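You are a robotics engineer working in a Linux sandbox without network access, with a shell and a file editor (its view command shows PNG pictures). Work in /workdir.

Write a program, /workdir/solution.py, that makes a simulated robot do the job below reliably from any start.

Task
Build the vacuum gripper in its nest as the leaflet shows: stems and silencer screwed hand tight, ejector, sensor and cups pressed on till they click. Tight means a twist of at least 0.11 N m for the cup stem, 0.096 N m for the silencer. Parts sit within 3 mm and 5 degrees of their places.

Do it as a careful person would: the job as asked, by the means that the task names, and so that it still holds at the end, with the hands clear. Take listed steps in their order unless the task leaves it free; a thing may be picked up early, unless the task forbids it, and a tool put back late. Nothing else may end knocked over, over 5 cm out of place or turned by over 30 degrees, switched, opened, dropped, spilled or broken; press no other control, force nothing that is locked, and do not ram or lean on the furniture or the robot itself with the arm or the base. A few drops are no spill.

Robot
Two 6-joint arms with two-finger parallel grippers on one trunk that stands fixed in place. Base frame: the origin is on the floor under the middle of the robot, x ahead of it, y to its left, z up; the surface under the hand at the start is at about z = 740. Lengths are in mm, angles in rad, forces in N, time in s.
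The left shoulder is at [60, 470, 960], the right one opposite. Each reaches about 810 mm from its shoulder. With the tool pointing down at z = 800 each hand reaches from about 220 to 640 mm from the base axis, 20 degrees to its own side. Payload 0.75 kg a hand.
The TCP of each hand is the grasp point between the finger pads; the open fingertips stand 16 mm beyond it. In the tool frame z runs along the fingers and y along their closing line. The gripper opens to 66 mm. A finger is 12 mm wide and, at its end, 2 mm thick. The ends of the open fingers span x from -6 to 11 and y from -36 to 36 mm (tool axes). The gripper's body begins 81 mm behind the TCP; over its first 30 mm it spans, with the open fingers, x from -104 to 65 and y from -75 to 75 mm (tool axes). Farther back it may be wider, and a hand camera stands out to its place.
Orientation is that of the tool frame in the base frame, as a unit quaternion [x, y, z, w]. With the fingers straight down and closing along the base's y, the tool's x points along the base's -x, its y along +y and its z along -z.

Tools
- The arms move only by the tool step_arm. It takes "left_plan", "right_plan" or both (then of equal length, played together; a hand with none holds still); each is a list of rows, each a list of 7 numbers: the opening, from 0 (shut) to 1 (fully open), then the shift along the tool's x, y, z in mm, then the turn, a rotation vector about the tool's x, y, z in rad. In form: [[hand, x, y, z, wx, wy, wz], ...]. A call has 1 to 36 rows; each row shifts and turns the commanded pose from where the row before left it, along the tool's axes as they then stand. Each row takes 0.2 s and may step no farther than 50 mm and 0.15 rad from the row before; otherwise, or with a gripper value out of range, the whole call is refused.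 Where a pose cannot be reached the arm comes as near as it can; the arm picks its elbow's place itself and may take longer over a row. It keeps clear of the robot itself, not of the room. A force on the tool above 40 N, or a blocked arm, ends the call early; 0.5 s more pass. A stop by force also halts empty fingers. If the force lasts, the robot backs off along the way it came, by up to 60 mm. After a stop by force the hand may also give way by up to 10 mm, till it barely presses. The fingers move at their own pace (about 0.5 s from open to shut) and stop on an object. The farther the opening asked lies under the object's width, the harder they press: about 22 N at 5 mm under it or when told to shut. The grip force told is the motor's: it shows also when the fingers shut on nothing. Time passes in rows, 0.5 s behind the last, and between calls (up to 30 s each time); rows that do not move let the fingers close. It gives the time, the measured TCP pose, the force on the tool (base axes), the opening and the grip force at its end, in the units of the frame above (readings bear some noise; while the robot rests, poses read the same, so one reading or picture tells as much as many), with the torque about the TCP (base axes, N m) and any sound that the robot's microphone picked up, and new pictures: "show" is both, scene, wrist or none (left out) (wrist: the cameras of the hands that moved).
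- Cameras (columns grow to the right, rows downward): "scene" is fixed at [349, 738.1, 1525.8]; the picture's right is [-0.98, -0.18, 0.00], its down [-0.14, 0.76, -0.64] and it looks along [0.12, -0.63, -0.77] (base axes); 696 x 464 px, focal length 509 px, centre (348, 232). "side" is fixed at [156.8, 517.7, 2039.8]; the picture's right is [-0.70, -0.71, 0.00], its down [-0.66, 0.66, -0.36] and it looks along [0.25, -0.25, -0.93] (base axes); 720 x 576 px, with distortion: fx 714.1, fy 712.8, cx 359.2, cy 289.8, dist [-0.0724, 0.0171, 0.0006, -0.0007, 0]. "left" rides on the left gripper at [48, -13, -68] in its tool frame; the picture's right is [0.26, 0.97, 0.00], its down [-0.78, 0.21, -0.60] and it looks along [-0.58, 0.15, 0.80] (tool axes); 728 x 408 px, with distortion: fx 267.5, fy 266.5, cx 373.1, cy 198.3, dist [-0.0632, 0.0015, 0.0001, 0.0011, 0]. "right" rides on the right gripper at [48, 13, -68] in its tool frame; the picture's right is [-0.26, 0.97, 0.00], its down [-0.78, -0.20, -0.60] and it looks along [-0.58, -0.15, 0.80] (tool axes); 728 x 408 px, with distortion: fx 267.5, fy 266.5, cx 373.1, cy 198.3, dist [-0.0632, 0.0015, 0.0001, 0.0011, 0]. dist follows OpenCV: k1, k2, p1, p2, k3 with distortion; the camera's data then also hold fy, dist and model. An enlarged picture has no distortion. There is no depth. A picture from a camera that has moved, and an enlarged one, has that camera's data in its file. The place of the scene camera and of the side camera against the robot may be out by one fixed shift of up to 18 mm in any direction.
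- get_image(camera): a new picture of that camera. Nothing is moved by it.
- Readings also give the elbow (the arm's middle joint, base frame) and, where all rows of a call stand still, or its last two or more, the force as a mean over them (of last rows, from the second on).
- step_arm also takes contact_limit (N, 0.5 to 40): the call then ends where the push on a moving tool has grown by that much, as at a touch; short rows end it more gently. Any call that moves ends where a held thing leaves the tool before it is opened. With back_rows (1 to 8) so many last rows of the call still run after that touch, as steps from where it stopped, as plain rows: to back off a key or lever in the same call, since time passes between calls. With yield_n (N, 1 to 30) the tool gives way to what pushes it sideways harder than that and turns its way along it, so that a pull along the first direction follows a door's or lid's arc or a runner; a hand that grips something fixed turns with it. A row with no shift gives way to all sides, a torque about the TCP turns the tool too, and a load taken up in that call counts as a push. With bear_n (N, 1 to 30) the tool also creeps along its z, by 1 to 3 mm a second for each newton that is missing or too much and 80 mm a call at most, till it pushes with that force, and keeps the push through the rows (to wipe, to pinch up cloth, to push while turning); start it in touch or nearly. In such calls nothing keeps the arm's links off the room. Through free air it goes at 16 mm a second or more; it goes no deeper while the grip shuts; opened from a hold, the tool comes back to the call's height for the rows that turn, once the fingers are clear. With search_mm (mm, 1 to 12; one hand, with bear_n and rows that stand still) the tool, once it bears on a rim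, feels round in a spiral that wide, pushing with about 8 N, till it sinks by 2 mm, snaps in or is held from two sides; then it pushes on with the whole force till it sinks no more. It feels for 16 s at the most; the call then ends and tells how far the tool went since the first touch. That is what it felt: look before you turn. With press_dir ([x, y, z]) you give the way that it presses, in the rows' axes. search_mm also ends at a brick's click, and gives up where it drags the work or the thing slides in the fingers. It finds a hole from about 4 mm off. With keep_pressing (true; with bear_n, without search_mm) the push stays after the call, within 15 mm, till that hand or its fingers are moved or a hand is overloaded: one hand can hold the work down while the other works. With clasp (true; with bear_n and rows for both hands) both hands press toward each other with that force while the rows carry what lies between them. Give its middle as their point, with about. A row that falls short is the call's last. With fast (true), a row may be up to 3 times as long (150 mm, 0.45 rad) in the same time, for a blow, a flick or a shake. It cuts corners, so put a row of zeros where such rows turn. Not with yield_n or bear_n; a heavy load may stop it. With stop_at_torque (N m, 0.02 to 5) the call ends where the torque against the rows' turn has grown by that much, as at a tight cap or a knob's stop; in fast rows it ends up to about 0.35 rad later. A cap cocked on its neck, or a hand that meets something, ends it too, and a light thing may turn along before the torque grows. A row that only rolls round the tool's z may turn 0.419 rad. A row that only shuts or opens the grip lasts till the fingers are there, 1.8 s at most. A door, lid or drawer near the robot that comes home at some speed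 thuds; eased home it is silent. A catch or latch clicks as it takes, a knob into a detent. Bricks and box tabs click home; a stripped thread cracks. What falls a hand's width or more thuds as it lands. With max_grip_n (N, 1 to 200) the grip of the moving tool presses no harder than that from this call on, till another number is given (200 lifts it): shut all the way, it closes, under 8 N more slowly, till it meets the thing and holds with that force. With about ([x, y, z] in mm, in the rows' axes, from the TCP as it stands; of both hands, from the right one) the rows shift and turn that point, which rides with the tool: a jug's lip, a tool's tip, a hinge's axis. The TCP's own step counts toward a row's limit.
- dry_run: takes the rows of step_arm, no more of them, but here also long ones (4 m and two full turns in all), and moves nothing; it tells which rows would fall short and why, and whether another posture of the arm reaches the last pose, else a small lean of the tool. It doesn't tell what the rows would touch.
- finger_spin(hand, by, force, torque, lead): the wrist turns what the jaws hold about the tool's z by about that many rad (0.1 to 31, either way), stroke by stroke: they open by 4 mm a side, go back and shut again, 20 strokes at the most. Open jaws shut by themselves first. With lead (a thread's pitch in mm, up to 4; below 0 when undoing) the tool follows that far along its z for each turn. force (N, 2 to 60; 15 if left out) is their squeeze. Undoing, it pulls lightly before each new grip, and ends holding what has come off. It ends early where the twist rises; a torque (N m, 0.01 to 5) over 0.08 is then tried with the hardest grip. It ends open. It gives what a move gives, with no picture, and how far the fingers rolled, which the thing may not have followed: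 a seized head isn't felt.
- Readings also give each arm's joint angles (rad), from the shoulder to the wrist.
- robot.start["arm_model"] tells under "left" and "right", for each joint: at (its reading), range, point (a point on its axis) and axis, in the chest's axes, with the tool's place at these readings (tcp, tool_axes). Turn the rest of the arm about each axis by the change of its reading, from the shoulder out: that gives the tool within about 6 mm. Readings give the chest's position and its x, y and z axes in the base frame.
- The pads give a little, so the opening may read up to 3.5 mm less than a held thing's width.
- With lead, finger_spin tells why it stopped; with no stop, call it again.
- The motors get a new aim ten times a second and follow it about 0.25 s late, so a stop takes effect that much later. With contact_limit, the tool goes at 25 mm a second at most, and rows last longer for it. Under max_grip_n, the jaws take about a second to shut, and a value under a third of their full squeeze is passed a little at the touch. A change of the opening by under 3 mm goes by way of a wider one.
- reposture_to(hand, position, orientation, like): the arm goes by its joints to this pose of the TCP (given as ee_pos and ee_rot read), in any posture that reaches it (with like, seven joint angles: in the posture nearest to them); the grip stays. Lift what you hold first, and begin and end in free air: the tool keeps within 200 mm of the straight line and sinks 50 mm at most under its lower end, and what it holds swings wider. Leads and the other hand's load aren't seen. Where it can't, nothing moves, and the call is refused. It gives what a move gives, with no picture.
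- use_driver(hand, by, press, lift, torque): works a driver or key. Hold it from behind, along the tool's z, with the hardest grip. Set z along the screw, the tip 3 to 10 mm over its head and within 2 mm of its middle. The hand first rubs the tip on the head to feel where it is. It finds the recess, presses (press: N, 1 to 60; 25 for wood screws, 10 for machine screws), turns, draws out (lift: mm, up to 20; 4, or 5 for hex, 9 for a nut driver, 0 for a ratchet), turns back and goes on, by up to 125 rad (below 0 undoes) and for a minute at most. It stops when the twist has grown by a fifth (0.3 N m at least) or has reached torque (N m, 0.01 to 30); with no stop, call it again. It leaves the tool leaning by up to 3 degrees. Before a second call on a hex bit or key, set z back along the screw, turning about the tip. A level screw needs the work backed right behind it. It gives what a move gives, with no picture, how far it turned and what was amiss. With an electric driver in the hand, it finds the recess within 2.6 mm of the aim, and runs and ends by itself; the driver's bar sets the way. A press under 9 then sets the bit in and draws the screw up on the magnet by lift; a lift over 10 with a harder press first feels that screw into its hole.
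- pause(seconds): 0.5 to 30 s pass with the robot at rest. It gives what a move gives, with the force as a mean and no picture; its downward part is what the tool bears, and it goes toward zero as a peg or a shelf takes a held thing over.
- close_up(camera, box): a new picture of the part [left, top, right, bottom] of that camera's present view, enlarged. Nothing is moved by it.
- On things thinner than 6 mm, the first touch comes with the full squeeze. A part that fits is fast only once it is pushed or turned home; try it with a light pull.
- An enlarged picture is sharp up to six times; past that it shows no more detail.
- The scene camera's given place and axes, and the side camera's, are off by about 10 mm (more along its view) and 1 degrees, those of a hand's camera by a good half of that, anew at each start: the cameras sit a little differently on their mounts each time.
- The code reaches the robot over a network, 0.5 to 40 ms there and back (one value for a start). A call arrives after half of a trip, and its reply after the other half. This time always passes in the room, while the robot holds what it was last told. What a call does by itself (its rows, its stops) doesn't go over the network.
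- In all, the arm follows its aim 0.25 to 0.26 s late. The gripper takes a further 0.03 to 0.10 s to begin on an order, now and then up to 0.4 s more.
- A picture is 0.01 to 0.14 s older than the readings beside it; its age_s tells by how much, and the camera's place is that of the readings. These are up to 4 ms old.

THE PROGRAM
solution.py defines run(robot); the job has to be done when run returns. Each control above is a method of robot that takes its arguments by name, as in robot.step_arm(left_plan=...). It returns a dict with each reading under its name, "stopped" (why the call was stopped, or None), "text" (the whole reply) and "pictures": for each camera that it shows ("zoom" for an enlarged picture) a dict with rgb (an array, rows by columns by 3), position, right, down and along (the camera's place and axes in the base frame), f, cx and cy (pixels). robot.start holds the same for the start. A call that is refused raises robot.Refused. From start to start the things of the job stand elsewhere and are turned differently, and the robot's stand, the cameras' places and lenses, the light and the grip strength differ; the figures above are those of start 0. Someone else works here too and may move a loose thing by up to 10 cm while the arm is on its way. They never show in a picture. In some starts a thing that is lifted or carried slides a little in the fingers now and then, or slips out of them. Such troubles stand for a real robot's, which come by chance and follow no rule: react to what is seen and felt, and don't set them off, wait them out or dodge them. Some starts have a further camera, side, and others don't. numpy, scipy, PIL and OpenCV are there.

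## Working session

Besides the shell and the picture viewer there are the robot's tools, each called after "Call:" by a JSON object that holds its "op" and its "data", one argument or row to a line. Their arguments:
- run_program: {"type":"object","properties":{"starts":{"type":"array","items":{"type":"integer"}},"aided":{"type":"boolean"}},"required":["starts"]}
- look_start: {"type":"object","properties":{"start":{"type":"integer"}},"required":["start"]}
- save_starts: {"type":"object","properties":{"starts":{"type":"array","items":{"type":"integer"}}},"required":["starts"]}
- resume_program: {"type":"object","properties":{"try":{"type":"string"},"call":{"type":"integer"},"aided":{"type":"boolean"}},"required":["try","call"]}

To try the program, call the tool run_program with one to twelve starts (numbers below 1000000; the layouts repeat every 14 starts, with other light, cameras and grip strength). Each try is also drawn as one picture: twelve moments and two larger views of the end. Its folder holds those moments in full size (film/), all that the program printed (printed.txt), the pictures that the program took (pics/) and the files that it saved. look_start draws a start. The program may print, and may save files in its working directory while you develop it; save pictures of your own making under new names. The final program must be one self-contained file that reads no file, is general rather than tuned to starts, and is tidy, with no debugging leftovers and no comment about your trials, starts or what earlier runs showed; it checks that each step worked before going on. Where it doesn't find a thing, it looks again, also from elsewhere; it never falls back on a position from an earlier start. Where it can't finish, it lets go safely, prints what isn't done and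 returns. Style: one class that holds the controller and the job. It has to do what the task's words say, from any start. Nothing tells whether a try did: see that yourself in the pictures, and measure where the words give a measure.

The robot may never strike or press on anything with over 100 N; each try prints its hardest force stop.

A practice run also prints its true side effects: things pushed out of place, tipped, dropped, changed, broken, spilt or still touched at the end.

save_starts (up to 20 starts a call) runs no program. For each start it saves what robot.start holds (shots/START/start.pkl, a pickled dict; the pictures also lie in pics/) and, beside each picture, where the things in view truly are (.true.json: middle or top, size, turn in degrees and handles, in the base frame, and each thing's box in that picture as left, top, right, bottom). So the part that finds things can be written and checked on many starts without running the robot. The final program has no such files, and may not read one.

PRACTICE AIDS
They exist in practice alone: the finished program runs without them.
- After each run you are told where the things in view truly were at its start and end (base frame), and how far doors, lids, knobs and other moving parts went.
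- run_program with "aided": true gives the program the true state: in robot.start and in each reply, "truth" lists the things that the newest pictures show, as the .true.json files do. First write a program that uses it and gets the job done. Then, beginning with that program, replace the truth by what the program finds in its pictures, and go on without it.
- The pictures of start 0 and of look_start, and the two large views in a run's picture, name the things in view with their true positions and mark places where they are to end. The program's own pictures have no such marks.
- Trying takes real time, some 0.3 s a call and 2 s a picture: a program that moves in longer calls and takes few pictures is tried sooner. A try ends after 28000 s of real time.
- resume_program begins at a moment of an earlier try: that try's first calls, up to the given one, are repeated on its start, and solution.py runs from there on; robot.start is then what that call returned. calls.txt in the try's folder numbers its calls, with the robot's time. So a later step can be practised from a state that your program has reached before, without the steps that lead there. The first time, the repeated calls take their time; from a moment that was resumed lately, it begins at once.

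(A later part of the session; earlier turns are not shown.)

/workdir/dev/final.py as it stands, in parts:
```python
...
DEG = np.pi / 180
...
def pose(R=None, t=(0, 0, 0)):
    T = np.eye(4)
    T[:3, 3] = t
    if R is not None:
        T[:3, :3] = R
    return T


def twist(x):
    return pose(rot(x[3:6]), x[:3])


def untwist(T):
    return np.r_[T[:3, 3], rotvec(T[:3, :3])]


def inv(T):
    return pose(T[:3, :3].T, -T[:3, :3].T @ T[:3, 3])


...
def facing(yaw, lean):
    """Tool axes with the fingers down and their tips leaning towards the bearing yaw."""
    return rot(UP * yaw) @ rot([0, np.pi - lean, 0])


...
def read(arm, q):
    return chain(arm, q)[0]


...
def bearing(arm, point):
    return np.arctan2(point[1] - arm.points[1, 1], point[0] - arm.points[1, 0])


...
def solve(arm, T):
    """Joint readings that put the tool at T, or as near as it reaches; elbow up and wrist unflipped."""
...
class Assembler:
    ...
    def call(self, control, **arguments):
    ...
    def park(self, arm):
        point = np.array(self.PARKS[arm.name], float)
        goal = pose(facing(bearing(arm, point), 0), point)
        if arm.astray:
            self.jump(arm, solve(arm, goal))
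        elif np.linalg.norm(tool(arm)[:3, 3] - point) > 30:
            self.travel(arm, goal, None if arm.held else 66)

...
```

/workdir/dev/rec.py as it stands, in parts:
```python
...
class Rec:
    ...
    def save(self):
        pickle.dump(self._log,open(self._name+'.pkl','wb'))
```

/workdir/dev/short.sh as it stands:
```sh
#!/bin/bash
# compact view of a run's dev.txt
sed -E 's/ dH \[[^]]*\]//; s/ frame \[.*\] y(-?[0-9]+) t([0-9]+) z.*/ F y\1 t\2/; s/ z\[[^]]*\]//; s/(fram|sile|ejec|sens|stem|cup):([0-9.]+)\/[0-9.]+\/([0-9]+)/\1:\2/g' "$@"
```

```bash
cd /workdir; sed -n 296,322p dev/part2.py; dev/short.sh runs/026_start7/dev.txt | cut -c1-230
```

```text
        blockers = own_blockers(arm) + self.hulls(guess)
        if arm.held:
            blockers += placed(arm.held.kind.hull, inv(arm.mount) @ arm.held.T)
        return fit_pose(view, FRAME, guess, doubt, blockers, 2., 'blue', reach)

    def see_held(self, arm, view, reach):
        """Measure anew how the part sits in the fingers."""
        kind = arm.held.kind
        for doubt in (sigmas(2, (4, 4, 15)), sigmas(5, (10, 10, 15))):
            guesses = [arm.held.T] if doubt[0] < 3 else [swung(arm.held.T, kind.pad, (0, a * DEG, 0)) for a in range(-24, 25, 8)]
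            fit = max((fit_part(view, kind, inv(arm.mount) @ T, doubt, own_blockers(arm), reach) for T in guesses),
                      key=lambda fit: fit.merit)
            if fit.score > .55:
                arm.held.T = arm.mount @ fit.T
                return
        raise RuntimeError(f'the {kind.name} is not seen in the fingers')

    def see_seat(self, arm, slot, close, frame, doubt, blockers):
        """The frame's pose (camera axes) made exact round a slot, from an enlarged picture."""
        shapes = FRAME + [moved(shape, other.at) for other in self.slots for shape in other.kind.shapes
                          if other.filled and flat(other.at - slot.at) < 1 and other.at[2] < slot.at[2]]
        blockers = blockers + own_blockers(arm) + self.hulls(frame, slot)
        fit = fit_pose(close, [moved(shape, -slot.at) for shape in shapes], frame @ pose(t=slot.at), sigmas(doubt, .4), blockers)
        if fit.score < .3:
            raise RuntimeError('the frame is not seen')
        return fit.T @ pose(t=-slot.at)

#6 t7 senses []
#10 t10  fingers fram:0.97 fram:0.94 [-0.0 2.3 6.9 -0.0 -0.3 -0.7]
#19 t22 calibrated left fram:0.97 fram:0.99 fram:1.00 fram:0.98 [0.0 0.3 -0.4 -0.1 0.2 3.7] [575.6 100.3 793.1 0.0 0.0 0.0] [574, 100, 771] y-90 t0
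#19 t22 senses [1819, 1717, 1511, 1797, 1715, 1594, 1414, 1691]
#25 t30  fingers fram:0.98 fram:0.92 [-1.1 3.4 -0.1 -0.5 -0.3 0.0]
#34 t41 calibrated right fram:0.84 fram:1.00 fram:1.00 fram:0.92 [-0.0 -0.3 0.1 0.9 0.4 -1.1] [570.9 103.5 796.3 0.0 0.0 0.5] [574, 100, 771] y-90 t0
#34 t41 CHECKPOINT silencer [0. 0.] real 57
#40 t47  identify left silencer [556.3 321.9 778.0] stem:0.17 sile:0.69 [558.3 320.2 758.6] [556, 320, 770] y-115 t0
#40 t47  take left lean 20 turn 64
#52 t63  taken w 16.2 sile:0.75 sile:0.67 [1.0 1.0 0.0 0.0 -0.5 34.9] [-0.8 0.4 -0.7] [554, 321, 823] y-115 t1
#52 t63 CHECKPOINT held real 86
#52 t63  engage lean 20 [-52.0 0.0 52.0]
#56 t68   mouth fram:1.00 sile:0.69 fram:0.67 tip [-1.0 -1.4 17.4] tilt [-0.1 -0.0] dF [-0.3 0.1 0.2] ft 0.2 [573, 98, 830] y162 t0
#60 t72   mouth sile:0.71 fram:0.67 tip [-0.7 -0.1 4.7] tilt [-0.5 -0.4] dF [-0.1 0.7 -0.4] ft 0.1 [573, 100, 817] y162 t0
#64 t76   aim 1.98 in 4
#65 t76   mouth sile:0.71 fram:0.69 tip [1.1 -2.6 6.2] tilt [-1.1 0.3] dF [-0.1 -0.3 -0.1] ft 0.2 [575, 98, 819] y162 t1
#67 t78   aim 1.66 in 2
#68 t78   mouth sile:0.69 fram:0.67 tip [1.4 -1.1 8.1] tilt [-1.0 -0.2] dF [0.1 -0.0 0.1] ft 0.1 [575, 99, 821] y162 t1
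#68 t78   aim 0.34 in 0
#70 t82   mouth sile:0.68 fram:0.65 tip [-0.0 -0.3 -3.0] tilt [-0.0 -0.4] dF [0.1 0.2 -0.0] ft 0.1 [574, 100, 810] y162 t0
#103 t194   screw 4.19 turns 6 6 0 4 9 2 2 6 7 8 5 0 1 1 6 4 8 16 17
#110 t202   height -0.37 fram:0.99 fram:0.78 sile:0.75 [574, 100, 806] y160 t0 F y-91 t0
#112 t207 CHECKPOINT ejector [ 0. 43.] real 288
#116 t211  identify left ejector [576.7 370.6 778.0] ejec:0.83 [580.7 369.5 758.1] [578, 369, 764] y-115 t0
#116 t211  take left lean 10 turn 0
#126 t222  taken w 20.5 ejec:0.79 ejec:0.85 [-0.3 0.1 0.2 0.3 -0.1 0.0] [-0.9 0.4 -0.5] [579, 370, 819] y-115 t0
#126 t222 CHECKPOINT held real 307
#126 t222  engage lean 10 [-60.0 -24.0 8.0]
#130 t227   mouth fram:0.96 ejec:0.88 fram:0.76 tip [-2.8 -1.6 17.1] tilt [0.4 -0.3] dF [0.7 0.0 0.0] ft 0.3 [572, 142, 829] y-160 t0
#135 t231   mouth ejec:0.87 fram:0.68 tip [-1.9 -0.2 4.0] tilt [1.4 -0.5] dF [-0.5 0.0 -0.2] ft 0.1 [573, 143, 816] y-160 t1
#139 t235   aim 2.94 in 4
#140 t235   mouth ejec:0.87 fram:0.67 tip [1.2 -1.0 4.3] tilt [0.8 -0.3] dF [0.4 0.2 -0.2] ft 0.3 [576, 142, 816] y-160 t0
#144 t239   aim 0.41 in 4
#146 t241   mouth ejec:0.88 fram:0.59 tip [-0.1 0.2 -2.9] tilt [0.9 -0.4] dF [-0.4 -0.4 0.9] ft 0.2 [575, 143, 810] y-160 t1
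#150 t246    !! step_arm snap None
#150 t246   press True 4 [-0.9 0.7 -10.3] [-4.7, 1.4, 12.5]
#157 t253   height 1.03 fram:0.98 fram:0.75 ejec:0.79 [574, 143, 800] y-161 t2 F y-90 t0
#159 t258 CHECKPOINT sensor [  0. -43.] real 361
#163 t261  identify left sensor [536.9 267.1 778.0] sens:0.77 [535.1 271.3 757.9] [533, 271, 766] y-115 t0
#163 t261  take left lean 25 turn 8
#172 t272  taken w 16.6 sens:0.80 sens:0.86 [0.1 0.0 1.1 0.4 -0.2 -0.6] [-0.2 0.7 -0.3] [534, 270, 822] y-115 t0
#172 t272 CHECKPOINT held real 377
#172 t272  engage lean 25 [-36.0 -24.0 -12.0]
#176 t276   mouth fram:0.98 sens:0.90 fram:0.68 tip [-1.4 -3.8 17.2] tilt [0.1 0.4] dF [-0.7 0.7 0.3] ft 0.3 [572, 53, 830] y-163 t0
#180 t280   mouth sens:0.92 fram:0.73 tip [-0.7 -0.6 6.0] tilt [-0.0 -0.0] dF [0.1 -0.2 -0.2] ft 0.2 [573, 57, 819] y-163 t0
#184 t284   aim 2.01 in 4
#185 t284   mouth sens:0.92 fram:0.73 tip [2.4 -0.8 5.0] tilt [-0.8 0.1] dF [0.2 -0.0 -0.0] ft 0.2 [576, 56, 818] y-163 t1
#189 t287   aim 1.43 in 4
#190 t287   mouth sens:0.93 fram:0.74 tip [1.5 -0.5 5.7] tilt [-0.5 0.2] dF [-0.4 0.1 0.0] ft 0.2 [575, 57, 818] y-163 t1
#194 t291   aim 0.50 in 4
#196 t293   mouth sens:0.88 fram:0.70 tip [0.1 -0.1 -2.7] tilt [0.2 -0.3] dF [0.6 -0.5 0.1] ft 0.2 [574, 57, 810] y-163 t0
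#199 t298    !! step_arm snap None
#199 t298   press True 3 [-1.0 0.4 -8.1] [-5.6, 3.0, 10.4]
#206 t304   height 0.61 fram:0.97 fram:0.74 sens:0.85 [573, 57, 802] y-164 t3 F y-90 t0
#208 t309 CHECKPOINT stem [ 49. -78.] real 421
#212 t313  identify left stem [358.5 306.6 778.0] stem:0.74 sile:0.29 [360.1 303.4 758.5] [358, 303, 771] y-56 t0
#212 t313  take left lean 45 turn -36
#224 t328  taken w 20.5 stem:0.64 stem:0.66 [-0.3 0.8 -0.5 0.7 -0.3 -0.8] [-0.9 1.3 -0.3] [355, 304, 823] y-55 t1
#224 t328 CHECKPOINT held real 440
#224 t328  engage lean 45 [-8.0 4.0 12.0]
#228 t334   mouth fram:1.00 stem:0.73 fram:0.76 tip [-2.3 -3.3 16.1] tilt [0.5 0.7] dF [-1.4 0.7 0.3] ft 0.1 [620, 19, 831] y-21 t1
#232 t338   mouth stem:0.73 fram:0.98 tip [0.3 0.3 4.8] tilt [-0.1 1.6] dF [0.0 0.3 -0.3] ft 0.1 [623, 23, 819] y-21 t2
#233 t339   aim 1.34 in 1
#234 t339   mouth stem:0.73 fram:0.85 tip [1.3 -0.9 5.9] tilt [-0.4 2.1] dF [-0.0 -0.1 0.0] ft 0.1 [624, 22, 820] y-21 t2
#234 t339   aim 0.26 in 0
#236 t341   mouth stem:0.63 fram:0.99 tip [-0.4 0.3 -1.5] tilt [0.1 1.6] dF [0.0 0.2 -0.2] ft 0.1 [622, 23, 813] y-21 t2
#239 t344   mouth fram:0.97 stem:0.67 fram:0.97 tip [-1.3 1.0 0.5] tilt [0.3 1.4] dF [-0.6 0.6 -0.7] ft 0.0 [622, 23, 815] y-21 t2
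#242 t346   mouth stem:0.74 fram:0.78 tip [0.3 -1.1 4.9] tilt [0.7 1.5] dF [0.0 -0.2 0.0] ft 0.1 [624, 21, 819] y-21 t2
#246 t350   aim 1.63 in 4
#247 t350   mouth stem:0.75 fram:0.81 tip [2.0 -0.6 5.5] tilt [0.0 1.4] dF [-0.1 -0.4 0.2] ft 0.1 [625, 21, 819] y-21 t1
#248 t351   aim 0.78 in 1
#249 t351   mouth stem:0.72 fram:0.86 tip [1.3 -1.5 5.1] tilt [0.4 1.8] dF [0.2 0.3 -0.2] ft 0.2 [625, 21, 819] y-21 t2
#253 t354   aim 0.52 in 4
#255 t357   mouth stem:0.64 fram:0.98 tip [0.3 -0.8 -1.8] tilt [0.2 1.0] dF [0.0 0.3 -0.4] ft 0.2 [623, 21, 812] y-21 t1
#258 t359   mouth fram:1.00 stem:0.65 fram:0.95 tip [-0.1 -0.7 -1.9] tilt [0.0 -0.0] dF [-0.9 1.3 -1.8] ft 0.1 [623, 22, 813] y-21 t1
#261 t361   mouth stem:0.75 fram:0.81 tip [-1.3 2.0 4.4] tilt [0.4 0.1] dF [0.4 -1.2 1.2] ft 0.1 [622, 23, 818] y-21 t0
#265 t365   aim 2.97 in 4
#266 t365   mouth stem:0.72 fram:0.90 tip [-0.4 0.6 5.7] tilt [0.0 0.7] dF [-0.1 -0.2 0.0] ft 0.2 [623, 22, 820] y-21 t1
#270 t368   aim 1.27 in 4
#271 t368   mouth stem:0.74 fram:0.89 tip [0.1 -0.1 6.4] tilt [-0.3 0.8] dF [-0.0 -0.2 0.1] ft 0.2 [623, 21, 821] y-22 t1
#272 t370   aim 0.39 in 1
#274 t372   mouth stem:0.65 fram:0.99 tip [-1.2 0.8 -1.1] tilt [0.2 0.5] dF [-0.0 0.2 -0.3] ft 0.2 [622, 22, 813] y-22 t1
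#277 t374   mouth fram:1.00 stem:0.66 fram:0.99 tip [-0.8 0.4 0.3] tilt [0.2 0.3] dF [-0.8 -0.0 -0.6] ft 0.0 [622, 22, 814] y-22 t1
#279 t376   mouth stem:0.74 fram:0.99 tip [0.5 1.4 4.1] tilt [-0.3 0.0] dF [-0.0 -0.2 0.3] ft 0.0 [624, 22, 820] y-22 t0
#283 t379   aim 1.64 in 4
#284 t379   mouth stem:0.74 fram:0.82 tip [2.2 -1.3 9.8] tilt [-0.6 1.0] dF [0.1 0.2 -0.0] ft 0.1 [625, 21, 824] y-22 t1
#288 t383   aim 0.79 in 4
#289 t383   mouth stem:0.75 fram:0.92 tip [2.6 0.4 9.7] tilt [-0.4 0.8] dF [0.2 0.2 0.2] ft 0.3 [626, 22, 824] y-21 t1
#293 t386   aim 1.04 in 4
#295 t389   mouth stem:0.62 fram:1.00 tip [-0.1 1.5 -0.8] tilt [-0.2 0.1] dF [-0.0 0.0 -0.0] ft 0.2 [623, 23, 814] y-22 t0
#298 t391   mouth fram:1.00 stem:0.72 fram:1.00 tip [0.1 1.8 3.5] tilt [-0.1 -0.3] dF [-0.5 0.2 -0.9] ft 0.1 [624, 23, 818] y-21 t0
#301 t393   mouth stem:0.73 fram:0.86 tip [-1.7 -1.5 2.6] tilt [-0.1 -0.5] dF [-0.1 -0.0 0.4] ft 0.1 [621, 20, 817] y-21 t0
#305 t396   aim 1.78 in 4
#306 t396   mouth stem:0.72 fram:0.74 tip [0.6 -1.4 4.7] tilt [-1.0 -0.8] dF [-0.1 -0.3 0.1] ft 0.1 [623, 20, 819] y-22 t1
#310 t400   aim 0.42 in 4
#312 t402   mouth stem:0.68 fram:0.95 tip [0.4 -1.1 -0.4] tilt [-0.8 -0.7] dF [0.0 0.1 -0.1] ft 0.1 [623, 20, 814] y-22 t1
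#315 t404   mouth fram:1.00 stem:0.71 fram:0.88 tip [1.3 -2.5 3.1] tilt [-1.4 0.0] dF [-0.4 -0.4 -0.8] ft 0.1 [624, 19, 817] y-22 t1
#317 t406   mouth stem:0.74 fram:0.98 tip [-0.3 0.8 4.1] tilt [-1.3 -0.2] dF [-0.0 -0.1 0.1] ft 0.1 [623, 22, 818] y-22 t1
#319 t408   aim 2.12 in 2
#320 t408   mouth stem:0.75 fram:0.90 tip [1.0 -1.1 6.6] tilt [-1.6 0.5] dF [0.0 0.1 -0.1] ft 0.1 [624, 20, 820] y-22 t2
#320 t408   aim 0.23 in 0
#322 t411   mouth stem:0.64 fram:0.97 tip [0.9 -0.8 0.1] tilt [-1.4 0.4] dF [-0.0 -0.1 0.1] ft 0.1 [623, 20, 814] y-22 t1
#325 t413   mouth fram:1.00 stem:0.72 fram:0.83 tip [1.7 -2.7 2.9] tilt [-1.5 0.4] dF [-0.6 0.1 -0.4] ft 0.1 [624, 19, 817] y-22 t1
#325 t413 TROUBLE the stem does not go in
#327 t417 CHECKPOINT stem [ 49. -78.] real 577
#327 t417 CHECKPOINT held real 577
#327 t417  engage lean 45 [-8.0 4.0 12.0]
#331 t420   mouth fram:1.00 stem:0.73 fram:0.71 tip [0.4 -1.2 20.4] tilt [-0.2 0.5] dF [-1.3 0.8 -0.1] ft 0.1 [623, 21, 835] y-21 t1
#333 t422   mouth stem:0.72 fram:0.84 tip [-0.5 -0.7 4.4] tilt [0.0 -0.1] dF [0.3 -0.1 0.2] ft 0.2 [622, 21, 819] y-21 t0
#336 t424   aim 1.51 in 3
#337 t424   mouth stem:0.73 fram:0.82 tip [1.3 -0.5 5.5] tilt [-0.7 -0.2] dF [-0.1 -0.0 -0.2] ft 0.3 [624, 21, 820] y-21 t1
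#339 t427   aim 0.41 in 2
#341 t429   mouth stem:0.63 fram:0.94 tip [0.1 -0.2 -3.9] tilt [-0.1 0.1] dF [-0.0 -0.1 0.2] ft 0.3 [623, 22, 811] y-21 t0
#478 t675   screw 3.81 turns 2 7 4 10 8 8 0 5 4 5 2 2 2 4 -1 7 0 2 6 6 5 2 3 5 4 3 3 6 7 8 2 3 3 5 8 3 6 6 1 3 4 5 8 2 5 0 5 5 3 6 5 0 5 0 3 8 6 6 6 1 4 10 7 1 3 5 12 31 33
#485 t682   height 0.02 fram:0.00 fram:0.69 stem:0.67 [622, 21, 807] y-22 t0 F y-91 t0
```

```bash
cd /workdir; wc -l runs/026_start0/moves.txt; sed -n 30,130p runs/026_start0/moves.txt | cut -c1-200
```

```text
271 runs/026_start0/moves.txt
#45 move take 4 want [1.2 50.8 13.1 0.9 -65.6 1.1] miss [-2.0 -0.1 1.2 1.0 -1.1 2.2] tcp [-0.0 0.8 -0.3]
#46 creep settle 1 want [0.0 7.7 0.0 3.3 -7.9 0.0] miss [0.6 -0.3 0.6 -3.5 -2.4 0.4] tcp [0.4 0.2 -0.0]
#47 grip take 3 want [0.0 0.0 0.0 0.0 0.0 0.0] miss [-0.3 0.8 -1.1 2.9 -3.5 -2.0] tcp [0.9 -0.5 -0.1]
#48 rise take 8 want [0.5 -97.2 -31.0 -0.3 128.4 1.3] miss [-0.2 0.8 -4.6 0.3 3.4 -1.6] tcp [0.7 -0.1 0.8]
#50 jump left 1.2s lag [-1.2 36.7 11.1 -2.6 -1.1 -3.6] moved [-0.0 -0.5 0.7 0.1 -3.0 -0.0] trim [0.3 1.2 -3.0 -3.4 0.3 0.3] fr [1.0 1.0 1.0 1.0 0.9 0.9]
#51 travel engage 12 want [426.7 268.0 -556.0 -10.5 286.8 696.1] miss [7.2 2.3 0.6 -1.1 -1.8 4.2] tcp [-2.3 -3.1 -1.5]
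#54 creep settle 4 want [-6.6 13.6 14.5 -0.6 -28.1 -5.7] miss [-5.8 -1.6 2.3 -0.1 -1.6 -1.3] tcp [1.8 2.7 0.2]
#55 creep settle 1 want [6.0 0.6 -0.3 -0.7 -0.2 6.8] miss [-1.4 -0.4 -4.6 1.1 6.7 -3.3] tcp [0.3 0.5 1.6]
#57 creep aim_at 1 want [0.0 0.0 0.0 4.5 -6.1 0.0] miss [0.3 1.3 1.3 2.4 -5.3 0.3] tcp [0.1 -0.9 -1.1]
#58 creep aim_at 1 want [0.0 0.0 0.0 -3.2 4.2 0.0] miss [-0.2 -0.3 5.0 -0.0 4.0 1.4] tcp [-1.6 1.3 -1.3]
#59 creep aim_at 1 want [0.0 0.0 0.0 0.5 -8.6 0.0] miss [0.3 -0.4 0.5 -4.6 -0.5 -0.2] tcp [0.4 0.6 0.1]
#60 creep aim_at 1 want [0.0 0.0 0.0 3.8 -0.0 0.0] miss [-0.7 0.0 -1.9 6.9 0.2 -1.8] tcp [-0.2 -1.0 0.5]
#62 creep aim_at 1 want [0.0 0.0 0.0 -8.4 4.1 0.0] miss [0.3 0.3 -6.3 -2.0 7.6 0.2] tcp [0.2 0.1 1.7]
#63 creep aim_at 1 want [0.0 0.0 0.0 1.4 -1.8 0.0] miss [-0.1 -0.2 -0.2 -1.0 -2.9 -0.8] tcp [0.7 -0.2 0.2]
#64 creep aim_at 1 want [0.0 0.0 0.0 1.2 3.1 0.0] miss [0.2 -0.2 0.1 1.8 -2.4 0.5] tcp [0.1 -0.7 0.1]
#65 creep aim_at 1 want [0.0 0.0 0.0 -2.2 2.4 0.0] miss [0.4 -0.1 4.7 -2.6 -5.8 -0.1] tcp [0.1 0.3 -1.3]
#67 creep aim_at 1 want [0.0 0.0 0.0 1.9 0.8 0.0] miss [-0.4 -0.0 3.0 2.0 -3.5 0.2] tcp [-0.2 -0.1 -0.9]
#68 creep sink 5 want [0.0 12.1 0.0 0.0 0.0 0.0] miss [-0.4 -5.6 0.2 -0.0 0.2 -0.1] tcp [0.6 -0.2 3.1]
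#70 screw screw 10 want [3.7 2.0 42.9 5.7 -39.3 -1744.4] miss [0.8 -22.3 2.5 4.1 9.7 11.0] tcp [-0.5 -1.2 11.7]
#71 screw screw 15 want [-11.6 21.9 -1.8 -4.1 -10.0 3468.8] miss [-2.7 -1.2 -3.1 2.8 6.8 -0.2] tcp [0.3 0.9 1.6]
#72 screw screw 16 want [13.5 1.6 2.5 -2.8 -6.5 -3479.6] miss [3.2 -1.3 -0.0 -4.2 0.8 4.6] tcp [-0.5 -0.8 0.7]
#73 screw screw 15 want [-14.0 1.0 0.7 4.2 -1.1 3475.3] miss [2.7 2.3 -1.4 -5.9 -2.0 -2.2] tcp [0.2 -0.6 -0.9]
#74 screw screw 16 want [8.1 -2.0 0.8 5.9 2.3 -3477.7] miss [-2.3 2.3 0.5 3.3 -2.6 6.0] tcp [0.4 0.5 -1.4]
#75 screw screw 15 want [-8.5 -2.6 0.1 -3.3 2.3 3473.9] miss [-0.8 -2.2 4.0 4.6 -2.1 -2.5] tcp [-0.6 -0.1 0.1]
#76 screw screw 16 want [11.6 2.6 -4.7 -4.6 2.5 -3477.3] miss [0.0 0.2 -0.2 -3.2 0.7 8.1] tcp [0.3 0.5 -0.0]
#77 screw screw 15 want [-10.8 -0.5 0.8 3.2 -1.0 3471.7] miss [-0.2 2.7 -3.7 -4.4 2.6 7.7] tcp [0.7 0.7 -0.4]
#78 screw screw 16 want [11.0 -2.4 3.0 4.4 -2.3 -3487.6] miss [-0.2 0.6 1.9 3.0 0.2 2.0] tcp [-0.8 0.0 -0.9]
#79 screw screw 15 want [-10.6 -1.0 -1.2 -3.0 -0.5 3477.9] miss [-0.7 1.5 -5.0 4.1 6.6 -5.4] tcp [-0.3 -0.2 0.6]
#80 screw screw 16 want [11.5 -1.1 4.4 -4.1 -6.3 -3474.4] miss [-0.2 -0.7 1.3 -2.9 -2.1 8.0] tcp [0.5 0.5 0.0]
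#81 screw screw 15 want [-10.6 0.4 -0.6 2.9 1.8 3471.9] miss [1.8 -6.5 12.7 -4.2 -11.0 3.2] tcp [-0.5 0.1 0.0]
#82 screw screw 7 want [-0.6 18.1 -35.0 4.2 21.8 -874.7] miss [-0.9 9.8 -17.8 3.2 16.7 4.1] tcp [0.1 -0.2 -0.4]
#83 screw screw 4 want [5.1 -4.6 7.6 -3.2 -11.8 -872.6] miss [-0.9 7.9 -13.9 3.1 13.0 4.5] tcp [0.1 -0.1 -0.4]
#84 screw screw 4 want [5.1 -12.9 23.6 -3.1 -17.7 -873.0] miss [-1.5 4.6 -7.3 4.1 6.3 0.7] tcp [0.1 -0.0 -0.5]
#85 screw screw 4 want [2.7 -16.1 29.5 -4.1 -17.1 -872.1] miss [-1.8 5.8 -9.2 4.1 7.6 -0.7] tcp [0.3 0.0 -0.6]
#86 screw screw 15 want [-9.0 -6.1 9.8 -4.1 -7.9 3480.6] miss [-0.3 9.0 -16.7 3.0 14.6 -3.4] tcp [0.2 -0.7 -0.2]
#87 screw screw 7 want [1.5 2.6 -5.6 -3.0 -3.7 -868.1] miss [1.0 1.7 -1.5 -1.0 3.0 9.2] tcp [-0.6 -0.1 -0.5]
#88 screw screw 4 want [3.2 3.6 -8.7 1.0 1.9 -877.7] miss [0.3 3.3 -3.5 -1.2 3.2 4.5] tcp [-0.0 0.1 -0.8]
#89 screw screw 4 want [3.9 -8.3 13.2 1.2 -7.9 -873.0] miss [-0.4 -2.0 5.7 -1.2 -4.3 14.7] tcp [-0.1 0.6 -0.5]
#90 screw screw 4 want [1.7 -9.5 16.6 1.2 -6.5 -886.1] miss [1.7 0.8 1.1 -2.5 -2.3 28.0] tcp [-0.2 -0.4 -0.7]
#91 screw screw 15 want [-12.5 -1.1 -0.4 2.5 2.0 3451.9] miss [-0.4 -3.3 2.5 -1.9 -1.3 3.7] tcp [0.3 0.5 1.1]
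#92 screw screw 7 want [1.5 14.9 -24.9 1.9 12.1 -875.2] miss [-2.3 2.4 -6.3 3.7 4.0 23.1] tcp [0.8 0.1 0.5]
#93 creep let_go 2 want [0.0 0.0 0.0 0.0 0.0 0.0] miss [0.3 2.1 -4.2 -0.7 3.7 -2.7] tcp [0.1 -0.1 0.0]
#94 grip let_go 4 want [-0.3 -2.1 4.2 0.7 -3.7 2.7] miss [-0.7 1.3 -3.1 4.7 -0.5 -4.0] tcp [0.3 -0.9 0.2]
#95 rise let_go 7 want [0.4 -43.8 -59.0 -1.4 103.1 2.1] miss [-0.3 8.2 -18.6 1.1 11.7 -2.0] tcp [1.1 -0.9 0.9]
#96 jump left 0.7s lag [-1.8 52.2 -10.0 3.4 18.1 -5.4] moved [0.2 -0.8 -0.3 0.1 -4.2 0.1] trim [-0.5 12.0 -15.1 -0.3 17.7 -0.8] fr [1.1 1.0 0.8 0.7 0.5 1.0]
#97 travel inspec 12 want [7.2 -3.1 16.1 -8.1 -7.1 -887.4] miss [-0.0 -4.4 4.6 1.2 -6.7 -0.8] tcp [0.4 -0.6 1.1]
#100 creep recove 3 want [0.0 0.0 0.0 0.0 0.0 0.0] miss [-0.3 1.0 9.0 -0.1 -10.3 -0.0] tcp [-0.1 0.3 -3.2]
#101 rise recove 7 want [0.4 -25.2 -100.4 -0.6 125.6 1.2] miss [-0.3 3.6 -4.2 0.3 3.6 5.8] tcp [0.0 0.1 -0.8]
#102 jump left 1.1s lag [-1.8 45.0 3.7 3.0 6.3 0.8] moved [0.2 -0.9 3.8 0.5 -6.4 0.1] trim [-0.5 5.2 -7.2 1.3 5.7 4.6] fr [1.1 1.0 0.6 0.7 0.5 1.0]
#103 travel visit 9 want [-494.6 -476.0 642.2 -1.3 -158.9 -34.7] miss [-3.4 -5.0 4.6 -3.1 -5.2 -7.2] tcp [0.1 2.2 0.9]
#106 jump left 1.3s lag [-0.9 31.2 4.1 -0.3 1.9 -3.1] moved [0.1 -2.4 4.7 1.6 -4.9 -0.9] trim [-3.7 -2.4 1.0 -2.4 -2.3 -4.9] fr [1.1 1.0 0.6 0.7 0.5 1.0]
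#107 travel take 10 want [-38.6 250.9 46.8 1.4 -289.7 -657.6] miss [0.5 1.4 -5.0 3.6 6.1 0.0] tcp [0.3 -0.9 0.6]
#109 move take 2 want [-0.1 23.0 15.5 -3.6 -41.0 0.4] miss [0.0 -1.5 5.8 -0.2 -8.0 0.0] tcp [-0.3 0.0 -0.8]
#110 move take 4 want [-0.0 53.2 6.5 0.2 -56.1 -0.0] miss [0.1 2.3 -1.7 -3.1 -1.1 -0.5] tcp [0.5 0.4 -0.7]
#111 creep settle 1 want [0.0 6.8 0.0 1.5 -4.1 0.0] miss [0.0 -1.1 1.2 -1.2 2.0 5.5] tcp [-0.6 0.2 0.2]
#112 grip take 3 want [0.0 0.0 0.0 0.0 0.0 0.0] miss [0.6 1.3 -0.4 1.5 -3.7 -0.1] tcp [0.6 -0.6 -0.5]
#113 rise take 8 want [0.5 -98.2 -30.0 0.1 128.4 0.6] miss [-0.3 1.3 0.2 1.9 -1.0 -1.7] tcp [-0.0 -0.2 -0.7]
#115 jump left 1.1s lag [-3.0 36.5 13.2 -0.1 -2.8 -1.6] moved [-0.1 -0.1 -0.5 -0.4 -0.0 -0.7] trim [-1.5 1.2 1.6 -0.1 -3.0 0.9] fr [1.1 1.0 0.7 0.7 0.5 1.0]
#116 travel engage 12 want [473.4 174.0 -367.8 -1.5 193.2 -212.9] miss [7.9 1.4 -5.6 -2.4 6.4 2.1] tcp [-1.9 -3.3 0.8]
#119 creep settle 4 want [-6.3 18.7 12.3 -0.0 -30.7 -5.6] miss [-5.9 -0.8 1.2 -0.2 -1.5 -1.9] tcp [1.7 2.7 0.1]
#120 creep settle 1 want [5.9 0.2 -0.1 0.1 0.3 6.4] miss [-0.3 0.0 0.0 -0.7 -0.4 0.1] tcp [0.2 0.2 -0.0]
#122 creep aim_at 1 want [0.0 0.0 0.0 5.1 -4.8 0.0] miss [1.2 0.2 6.5 1.9 -12.3 0.7] tcp [-0.1 -1.1 -1.9]
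#123 creep aim_at 1 want [0.0 0.0 0.0 -4.7 5.5 0.0] miss [-0.4 -0.4 -0.2 1.2 8.6 -1.4] tcp [-1.4 0.8 0.3]
#124 creep aim_at 1 want [0.0 0.0 0.0 -0.3 -8.4 0.0] miss [0.4 -0.2 -0.9 -1.4 -6.7 0.5] tcp [1.4 -0.8 0.4]
#125 creep aim_at 1 want [0.0 0.0 0.0 0.5 7.7 0.0] miss [-0.2 -0.6 1.2 1.2 9.9 -0.4] tcp [-2.0 1.1 -0.0]
#127 creep aim_at 1 want [0.0 0.0 0.0 -4.9 -6.1 0.0] miss [0.2 0.5 -1.6 2.0 1.8 0.5] tcp [-0.2 -0.4 0.2]
#128 creep aim_at 1 want [0.0 0.0 0.0 -2.4 -0.2 0.0] miss [-0.4 -0.1 -1.2 2.4 -1.0 -0.2] tcp [0.3 -0.5 0.4]
#129 creep aim_at 1 want [0.0 0.0 0.0 -1.4 2.2 0.0] miss [0.0 -0.0 -0.3 -1.8 -2.4 0.4] tcp [0.6 -0.0 0.1]
#130 creep aim_at 1 want [0.0 0.0 0.0 1.6 2.6 0.0] miss [0.2 -0.3 -0.4 -2.7 -2.7 -0.9] tcp [0.8 -0.0 0.3]
#132 creep aim_at 1 want [0.0 0.0 0.0 1.1 -2.3 0.0] miss [-0.1 -0.6 -0.1 -0.3 1.4 -0.1] tcp [-0.1 0.2 0.3]
#133 creep aim_at 1 want [0.0 0.0 0.0 0.6 -1.4 0.0] miss [-0.3 0.2 -0.9 -0.8 -5.7 0.5] tcp [1.3 -0.4 0.1]
#134 creep aim_at 1 want [0.0 0.0 0.0 1.7 6.6 0.0] miss [0.3 -0.9 -0.0 2.7 0.7 -2.3] tcp [-0.4 -0.6 0.5]
#135 creep aim_at 1 want [0.0 0.0 0.0 -3.5 -0.7 0.0] miss [-0.4 0.7 2.6 1.9 -2.9 -2.2] tcp [-0.3 0.0 -1.1]
#136 creep sink 7 want [0.0 17.1 0.0 0.0 0.0 0.0] miss [-0.3 -3.2 -1.7 -1.2 0.8 5.4] tcp [0.9 -0.1 2.2]
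#138 creep press 3 want [0.0 0.9 0.0 -0.0 -0.6 0.0] miss [0.0 -0.2 -0.2 0.1 0.8 2.3] tcp [-0.1 -0.0 0.2]
#139 creep press 3 want [0.0 0.9 0.0 -0.3 -1.0 0.0] miss [0.0 6.7 -1.3 -0.3 -0.0 4.3] tcp [-0.4 0.3 -3.2]
#140 creep press 3 want [0.0 0.9 0.0 0.2 -3.5 0.0] miss [-0.1 1.0 5.7 0.0 -6.6 6.5] tcp [-0.4 0.3 -2.1]
#141 creep press 3 want [0.0 0.9 0.0 0.2 -3.2 0.0] miss [-0.2 6.3 2.1 0.1 -4.4 2.9] tcp [-0.5 0.4 -4.0]
#142 creep let_go 2 want [0.0 0.0 0.0 0.0 0.0 0.0] miss [1.2 0.1 -3.4 -0.4 5.5 4.0] tcp [-0.4 -0.5 0.9]
#143 grip let_go 4 want [-1.2 -0.1 3.4 0.4 -5.5 -4.0] miss [1.1 0.0 -2.8 -3.9 7.5 5.1] tcp [-0.5 0.4 0.8]
#144 rise let_go 7 want [0.5 -53.4 -45.9 0.3 99.6 -0.0] miss [-0.9 -1.9 7.1 -1.9 -0.3 8.1] tcp [-1.0 1.6 -1.0]
#145 jump left 0.7s lag [-1.0 36.4 19.8 -0.0 -8.6 2.7] moved [0.0 -0.5 -3.2 -0.8 5.2 0.0] trim [0.6 -1.7 7.4 0.3 -8.3 3.9] fr [1.1 1.0 0.8 0.5 0.5 1.0]
#146 travel inspec 5 want [-1.2 -9.7 5.5 12.3 -21.2 -30.3] miss [-0.3 1.3 -3.8 0.7 4.0 -0.5] tcp [0.1 -0.1 0.4]
#149 creep recove 3 want [0.0 0.0 0.0 0.0 0.0 0.0] miss [0.2 0.5 1.1 -3.2 1.2 0.4] tcp [-0.2 0.8 -0.6]
#150 rise recove 7 want [0.5 -37.2 -78.7 0.1 116.2 0.8] miss [-0.4 -0.9 3.5 -0.6 -3.6 -0.9] tcp [0.1 0.3 -0.5]
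#151 jump left 1.0s lag [-1.9 37.3 16.3 0.2 -4.8 -2.3] moved [-0.2 0.1 2.3 0.2 -7.9 -0.0] trim [-0.3 -0.5 3.4 0.2 -3.7 0.7] fr [1.1 1.0 0.8 0.5 0.7 0.9]
#152 travel visit 13 want [-433.2 -354.0 417.6 2.8 -61.8 874.8] miss [-0.1 -3.4 3.8 -0.3 -5.4 3.8] tcp [0.1 0.1 0.4]
#155 jump left 1.0s lag [2.7 30.0 7.2 -1.4 -2.1 2.0] moved [-0.2 -0.2 0.2 -0.1 -0.2 -0.1] trim [-0.2 -3.6 5.5 -0.2 -7.3 4.1] fr [1.1 1.0 0.8 0.5 0.7 0.9]
#156 travel take 9 want [179.6 279.5 -10.8 0.4 -263.6 -252.8] miss [3.7 3.5 -9.1 1.3 8.6 -4.3] tcp [0.2 -2.2 0.7]
#158 move take 2 want [-2.8 21.6 17.3 -1.3 -41.8 5.2] miss [-2.8 -1.7 5.5 -4.8 -6.8 8.4] tcp [0.4 2.2 -0.6]
#159 move take 4 want [2.8 51.8 7.3 4.8 -56.1 -8.4] miss [-1.7 1.1 3.0 4.3 5.8 -7.0] tcp [-2.3 0.9 -1.3]
#160 creep settle 1 want [0.3 12.6 -13.9 -0.4 1.4 0.9] miss [-0.6 0.1 -2.3 0.8 -1.2 -1.1] tcp [1.1 -0.1 0.5]
#161 creep settle 1 want [0.0 1.0 0.0 0.1 4.2 0.0] miss [0.2 -0.6 1.1 -0.7 -6.3 0.2] tcp [0.9 -0.3 -0.0]
#162 creep settle 1 want [0.0 -0.0 0.0 0.1 4.8 0.0] miss [-0.3 -0.7 0.9 -0.1 3.5 -0.1] tcp [-0.8 0.4 0.1]
#163 creep settle 1 want [0.0 0.3 0.0 0.8 -4.7 0.0] miss [0.1 -0.4 -0.1 -0.1 4.7 -0.1] tcp [-0.8 0.2 0.2]
#164 grip take 3 want [0.0 0.0 0.0 0.0 0.0 0.0] miss [-0.3 0.2 -0.7 1.5 -1.2 0.3] tcp [0.4 -0.2 0.1]
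#165 rise take 8 want [0.4 -94.3 -31.6 -0.8 125.9 1.8] miss [-0.5 0.5 1.7 1.0 -7.9 -2.0] tcp [0.9 -0.2 -0.7]
#167 jump left 1.0s lag [-3.4 35.7 14.0 3.0 -3.7 -7.6] moved [1.1 -0.3 -0.1 -4.0 0.8 3.5] trim [-2.0 -0.0 3.1 1.5 -3.7 -4.1] fr [1.1 1.0 0.6 0.5 0.6 0.7]
#168 travel engage 12 want [375.7 425.7 -847.0 -2.1 425.5 280.1] miss [7.4 2.4 -10.0 -3.4 3.5 4.6] tcp [-1.5 -3.6 1.6]
#171 creep settle 4 want [-5.5 5.3 35.7 -0.7 -41.0 -4.6] miss [-5.5 4.3 1.2 0.9 4.3 1.5] tcp [0.6 3.4 -2.9]
#172 creep settle 2 want [5.3 17.5 -44.2 -0.5 26.7 6.0] miss [0.8 3.0 -5.3 0.3 3.4 -0.9] tcp [-0.3 -0.5 -0.2]
```

```bash
cd /workdir; cat dev/rec.py; cat > dev/e_drift.py <<'EOF'
import sys; sys.path.insert(0,'/workdir/dev')
from final import *
from rec import Rec
def f1(x): return '['+' '.join('%6.1f'%v for v in np.ravel(x))+']'
def f2(x): return '['+' '.join('%6.2f'%v for v in np.ravel(x))+']'
def go(robot):
    rb=Rec(robot,'log'); A=Assembler(rb); arm=A.left
    out=open('exp.txt','w')
    def say(*a): print(*a,file=out,flush=True)
    A.park(A.right); A.park(arm)
    p=np.array([500,150,900.]); G=pose(facing(bearing(arm,p),5*DEG),p); q0=solve(arm,G); say('q0',f2(q0))
    def rows(R,**k): return A.call('step_arm',left_plan=[[1.,*map(float,r)] for r in R],**k)
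    def sync():
        A.call('reposture_to',hand='left',position=G[:3,3].tolist(),orientation=Rotation.from_matrix(G[:3,:3]).as_quat().tolist(),like=np.insert(q0,2,0).tolist())
    d=untwist(inv(G)@read(arm,q0+np.array([.03,.03,-.06,.04,.06,.04])))
    t=np.r_[d[:3].round(0),0,0,0]; w=np.r_[0,0,0,d[3:].round(2)]
    say('probe',t,w)
    ref=[None]
    def probe(name):
        rows([t,w,0*t,-w,-t]); T=read(arm,arm.q)
        if ref[0] is None: ref[0]=(T,arm.q)
        x=untwist(inv(ref[0][0])@T); say('%-28s'%name,f2(x[:3]),f1(x[3:]*1e3),'q',f1((arm.q-ref[0][1])*1e3))
    Z=np.zeros(6)
    sync(); probe('first'); probe('again'); probe('again'); probe('again')
    sync(); probe('sync')
    for _ in range(12): rows([Z])
    probe('12 zero calls')
    sync(); probe('sync')
    for _ in range(20): rows([[.04,.04,0,0,0,0]])
    probe('20 calls .04 x,y')
    sync(); probe('sync')
    rows([[.04,.04,0,0,0,0]]*20); probe('20 rows .04 x,y')
    sync(); probe('sync')
    for _ in range(20): rows([[0,0,0,.0004,.0004,.0004]])
    probe('20 calls .4 mrad')
    sync(); probe('sync')
    rows([[0,0,0,.0004,.0004,.0004]]*20); probe('20 rows .4 mrad')
    sync(); probe('sync')
    for k in range(4):
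        rows([[0,0,0,0,0,.14]]*10); rows([[0,0,0,0,0,-.14]]*10); probe('roll pair')
    sync(); probe('sync')
    for k in range(4):
        rows([[0,0,0,0,0,.28]]*6,fast=True); rows([[0,0,0,0,0,-.28]]*6,fast=True); probe('fast roll pair')
    sync(); probe('sync')
    rng=np.random.default_rng(0)
    for k in range(4):
        T=np.eye(4)
        for j in range(8):
            r=np.r_[rng.normal(size=3)*.7,rng.normal(size=3)*.004] if j<7 else untwist(inv(T))
            rows([r]); T=T@twist(r)
        probe('8 random small calls')
    sync(); probe('sync')
    for k in range(4):
        T=np.eye(4); R=[]
        for j in range(8):
            r=np.r_[rng.normal(size=3)*8,rng.normal(size=3)*.02] if j<7 else untwist(inv(T))
            R.append(r); T=T@twist(r)
        rows(R); probe('8 random big rows')
    rb.save()
EOF
cat > solution.py <<'EOF'
import sys; sys.path.insert(0,'/workdir/dev')
import e_drift
def run(robot): e_drift.go(robot)
EOF
```

```text
"""Development only: wraps the robot and records every call."""
import pickle, os, time, copy, numpy as np, cv2
class Rec:
    def __init__(self, robot, name):
        self._r=robot; self.start=robot.start; self.Refused=robot.Refused
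        self._log=[]; self._name=name; self.n=0
        self._add('start',{},robot.start)
    def _add(self,name,kw,r):
        q={k:v for k,v in r.items() if k!='pictures'}
        q['pictures']={c:{k:v for k,v in p.items() if k!='rgb'} for c,p in (r.get('pictures') or {}).items()}
        self._log.append(dict(n=self.n,call=name,kw=copy.deepcopy(kw),r=q))
    def note(self,**kw):
        self._log.append(dict(n=self.n,call='note',kw=copy.deepcopy(kw),r={}))
    def __getattr__(self,name):
        f=getattr(self._r,name)
        def g(**kw):
            self.n+=1
            try: r=f(**kw)
            except self.Refused as e:
                self._log.append(dict(n=self.n,call=name,kw=kw,r={'refused':str(e)})); raise
            self._add(name,kw,r); return r
        return g
    def save(self):
        pickle.dump(self._log,open(self._name+'.pkl','wb'))
```

Call:
{"op": "run_program", "data": {
  "starts": [0],
  "aided": true
}}

```text
start 0: the program crashed; ended at 167 s after 149 calls; force stops 0; side effects: none; picture: runs/027_start0/film.png
truly, at the start (base frame, mm): silencer middle [539.0, 382.0, 770.0], turned -95.0 degrees; ejector cartridge middle [544.0, 436.0, 764.0], turned -95.0 degrees; vacuum sensor middle [535.0, 329.0, 766.0], turned -95.0 degrees; cup stem middle [414.0, 479.0, 771.0], turned -101.0 degrees; cup stem middle [404.0, 432.0, 771.0], turned -101.0 degrees; cup stem middle [395.0, 385.0, 771.0], turned -101.0 degrees; cup stem middle [385.0, 337.0, 771.0], turned -101.0 degrees; suction cup middle [479.0, -10.0, 773.0], turned -76.0 degrees; suction cup middle [495.0, -74.0, 773.0], turned -76.0 degrees; suction cup middle [510.0, -138.0, 773.0], turned -76.0 degrees; suction cup middle [526.0, -202.0, 773.0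], turned -76.0 degrees; cup holder middle [502.0, -106.0, 752.0], turned -76.0 degrees; gripper frame middle [524.0, 150.0, 771.0], turned -90.0 degrees; stem holder middle [399.0, 408.0, 749.0], turned -101.0 degrees; fittings holder middle [539.0, 382.0, 749.0], turned -95.0 degrees
truly, at the end (base frame, mm): silencer middle [539.0, 382.0, 770.0], turned -95.0 degrees; ejector cartridge middle [544.0, 436.0, 764.0], turned -95.0 degrees; vacuum sensor middle [535.0, 329.0, 766.0], turned -95.0 degrees; cup stem middle [414.0, 479.0, 771.0], turned -101.0 degrees; cup stem middle [404.0, 432.0, 771.0], turned -101.0 degrees; cup stem middle [395.0, 385.0, 771.0], turned -101.0 degrees; cup stem middle [385.0, 337.0, 771.0], turned -101.0 degrees; suction cup middle [479.0, -10.0, 773.0], turned -76.0 degrees; suction cup middle [495.0, -74.0, 773.0], turned -76.0 degrees; suction cup middle [510.0, -138.0, 773.0], turned -76.0 degrees; suction cup middle [526.0, -202.0, 773.0], turned -76.0 degrees; gripper frame middle [524.0, 150.0, 771.0], turned -90.0 degrees; fittings holder middle [539.0, 382.0, 749.0], turned -95.0 degrees; leaflet middle [768.0, 229.0, 873.0], turned -108.0 degrees; cup holder middle [502.0, -106.0, 752.0], turned -76.0 degrees; stem holder middle [399.0, 408.0, 749.0], turned -101.0 degrees
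Traceback (most recent call last):
  File "solution.py", line 3, in run
    def run(robot): e_drift.go(robot)
                    ~~~~~~~~~~^^^^^^^
  File "/workdir/dev/e_drift.py", line 58, in go
    rows(R); probe('8 random big rows')
    ~~~~^^^
  File "/workdir/dev/e_drift.py", line 12, in rows
    def rows(R,**k): return A.call('step_arm',left_plan=[[1.,*map(float,r)] for r in R],**k)
                            ~~~~~~^^^^^^^^^^^^^^^^^^^^^^^^^^^^^^^^^^^^^^^^^^^^^^^^^^^^^^^^^^
  File "/workdir/dev/final.py", line 804, in call
    raise RuntimeError(f'{control} was refused: {refusal}') from None
RuntimeError: step_arm was refused: row 8 steps farther than a row can; nothing moved
```

```bash
cd /workdir; cat runs/027_start0/exp.txt
```

```text
q0 [  0.63   0.67   1.10  -0.00   1.28   0.00]
probe [ -1. -24.  -1.   0.   0.   0.] [ 0.    0.    0.    0.04  0.03 -0.02]
first                        [  0.00   0.00   0.00] [   0.0    0.0    0.0] q [   0.0    0.0    0.0    0.0    0.0    0.0]
again                        [ -0.33   0.36   0.10] [  -0.4   -1.4   -0.2] q [  -0.5    0.3   -0.2   -0.4   -1.5   -0.2]
again                        [ -0.20   0.24   1.99] [   0.0   -0.7    1.2] q [  -0.5    2.6    2.1    0.1   -5.4   -1.6]
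again                        [ -1.01  -0.31   0.45] [  -1.3   -3.4    3.1] q [   1.1    1.8   -1.9   -1.4   -3.4   -1.6]
sync                         [ -1.11   0.17  -0.95] [  -1.7   -2.6   -0.1] q [   0.3    1.3   -5.7   -1.8    1.8    0.9]
12 zero calls                [ -0.33   0.09  -0.88] [  -1.6   -2.4    0.8] q [   0.4   -1.6   -0.0   -1.7   -0.8    0.1]
sync                         [ -0.76  -0.48  -1.16] [  -1.1   -4.8   -0.8] q [   1.3   -2.1   -0.1   -1.3   -2.6    2.5]
20 calls .04 x,y             [ -0.31  -0.36   0.73] [  -3.3   -1.0    2.8] q [   1.9    1.3    0.0   -3.6   -2.3    0.1]
sync                         [ -0.02  -0.81   0.91] [  -2.6   -0.4   -1.8] q [   2.5    0.8    1.6   -2.8   -2.9    5.0]
20 rows .04 x,y              [ -0.30   0.43   0.20] [  -1.4   -3.2    2.3] q [  -0.3   -1.2    2.8   -1.4   -4.9   -2.2]
sync                         [ -1.46   0.40  -1.93] [   0.1   -6.5    0.9] q [  -0.8   -1.5   -3.8    0.2   -1.2   -1.8]
20 calls .4 mrad             [ -0.44   0.14  -1.88] [   4.9    4.4    5.8] q [  -2.1    3.2  -12.5    5.2   13.7   -9.3]
sync                         [  0.37  -0.09   1.08] [  -0.7    2.7   -0.9] q [   0.5    1.9    0.3   -0.8    0.5    1.6]
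20 rows .4 mrad              [  0.09   0.16   2.30] [   3.9    3.4    7.4] q [  -1.8    5.0   -1.3    4.2   -0.3  -10.3]
sync                         [ -0.05  -0.02   2.11] [   0.2    2.4   -0.8] q [  -0.0    4.5   -1.1    0.3   -1.1    0.7]
roll pair                    [ -0.23  -0.46  -0.09] [  -0.1   -1.3    2.8] q [   0.9   -0.2    0.1   -0.2   -1.1   -1.8]
roll pair                    [ -0.38  -0.27   0.82] [  -3.1   -2.4   -1.0] q [   1.7    0.6    1.8   -3.3   -4.8    3.5]
roll pair                    [ -0.99  -0.60   0.93] [  -2.9   -3.7    1.5] q [   2.2    2.1   -0.7   -3.1   -5.1    1.5]
roll pair                    [ -0.30  -0.50   0.82] [  -1.7   -2.2   -1.3] q [   1.6    0.4    2.1   -1.8   -4.7    3.4]
sync                         [ -0.41   0.56   0.43] [  -1.7   -2.9    2.3] q [  -0.4   -0.2    1.8   -1.7   -4.5   -2.2]
fast roll pair               [ -0.43  -0.30  -0.49] [   1.8   -2.3    1.1] q [  -0.1   -0.7   -0.4    1.9   -1.3   -1.7]
fast roll pair               [ -0.18  -0.61   0.51] [  -3.4   -0.2    3.1] q [   2.4    1.2   -0.5   -3.6   -0.9    0.3]
fast roll pair               [  0.28   0.89   2.77] [   1.9   -0.3    0.6] q [  -2.4    1.8    6.2    2.1   -8.3   -3.6]
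fast roll pair               [ -1.19  -0.77  -1.46] [   0.3   -5.0    0.4] q [   1.3   -0.9   -3.4    0.2   -0.7    0.9]
sync                         [ -0.48   0.47  -0.59] [   1.8   -2.6    1.4] q [  -1.6   -0.8   -0.5    1.9   -1.3   -3.5]
8 random small calls         [  0.45   0.13   1.77] [   0.3    1.5    1.2] q [  -0.3    1.4    3.5    0.3   -3.5   -1.6]
8 random small calls         [ -0.10   0.68   0.20] [  -0.2   -0.4    0.8] q [  -1.2    0.3    0.2   -0.2   -0.9   -1.9]
8 random small calls         [  0.07   0.35   0.99] [   0.1    1.1   -1.8] q [  -0.7    1.7    0.2    0.1   -0.8    1.1]
8 random small calls         [ -1.48  -0.03   0.17] [  -1.5   -1.7    0.9] q [   0.6    4.8   -8.4   -1.6    1.9    0.2]
sync                         [  0.18  -0.56   3.69] [  -0.9    0.7   -1.5] q [   1.4    4.1    5.2   -1.0   -8.6    3.2]
8 random big rows            [ -0.57  -0.40   1.33] [  -3.5   -1.2    4.9] q [   2.1    2.9   -0.7   -3.7   -3.3   -1.8]
8 random big rows            [ -0.27  -0.06   2.91] [  -2.7   -1.3    0.8] q [   1.1    3.4    3.7   -2.8   -8.4    1.1]
```

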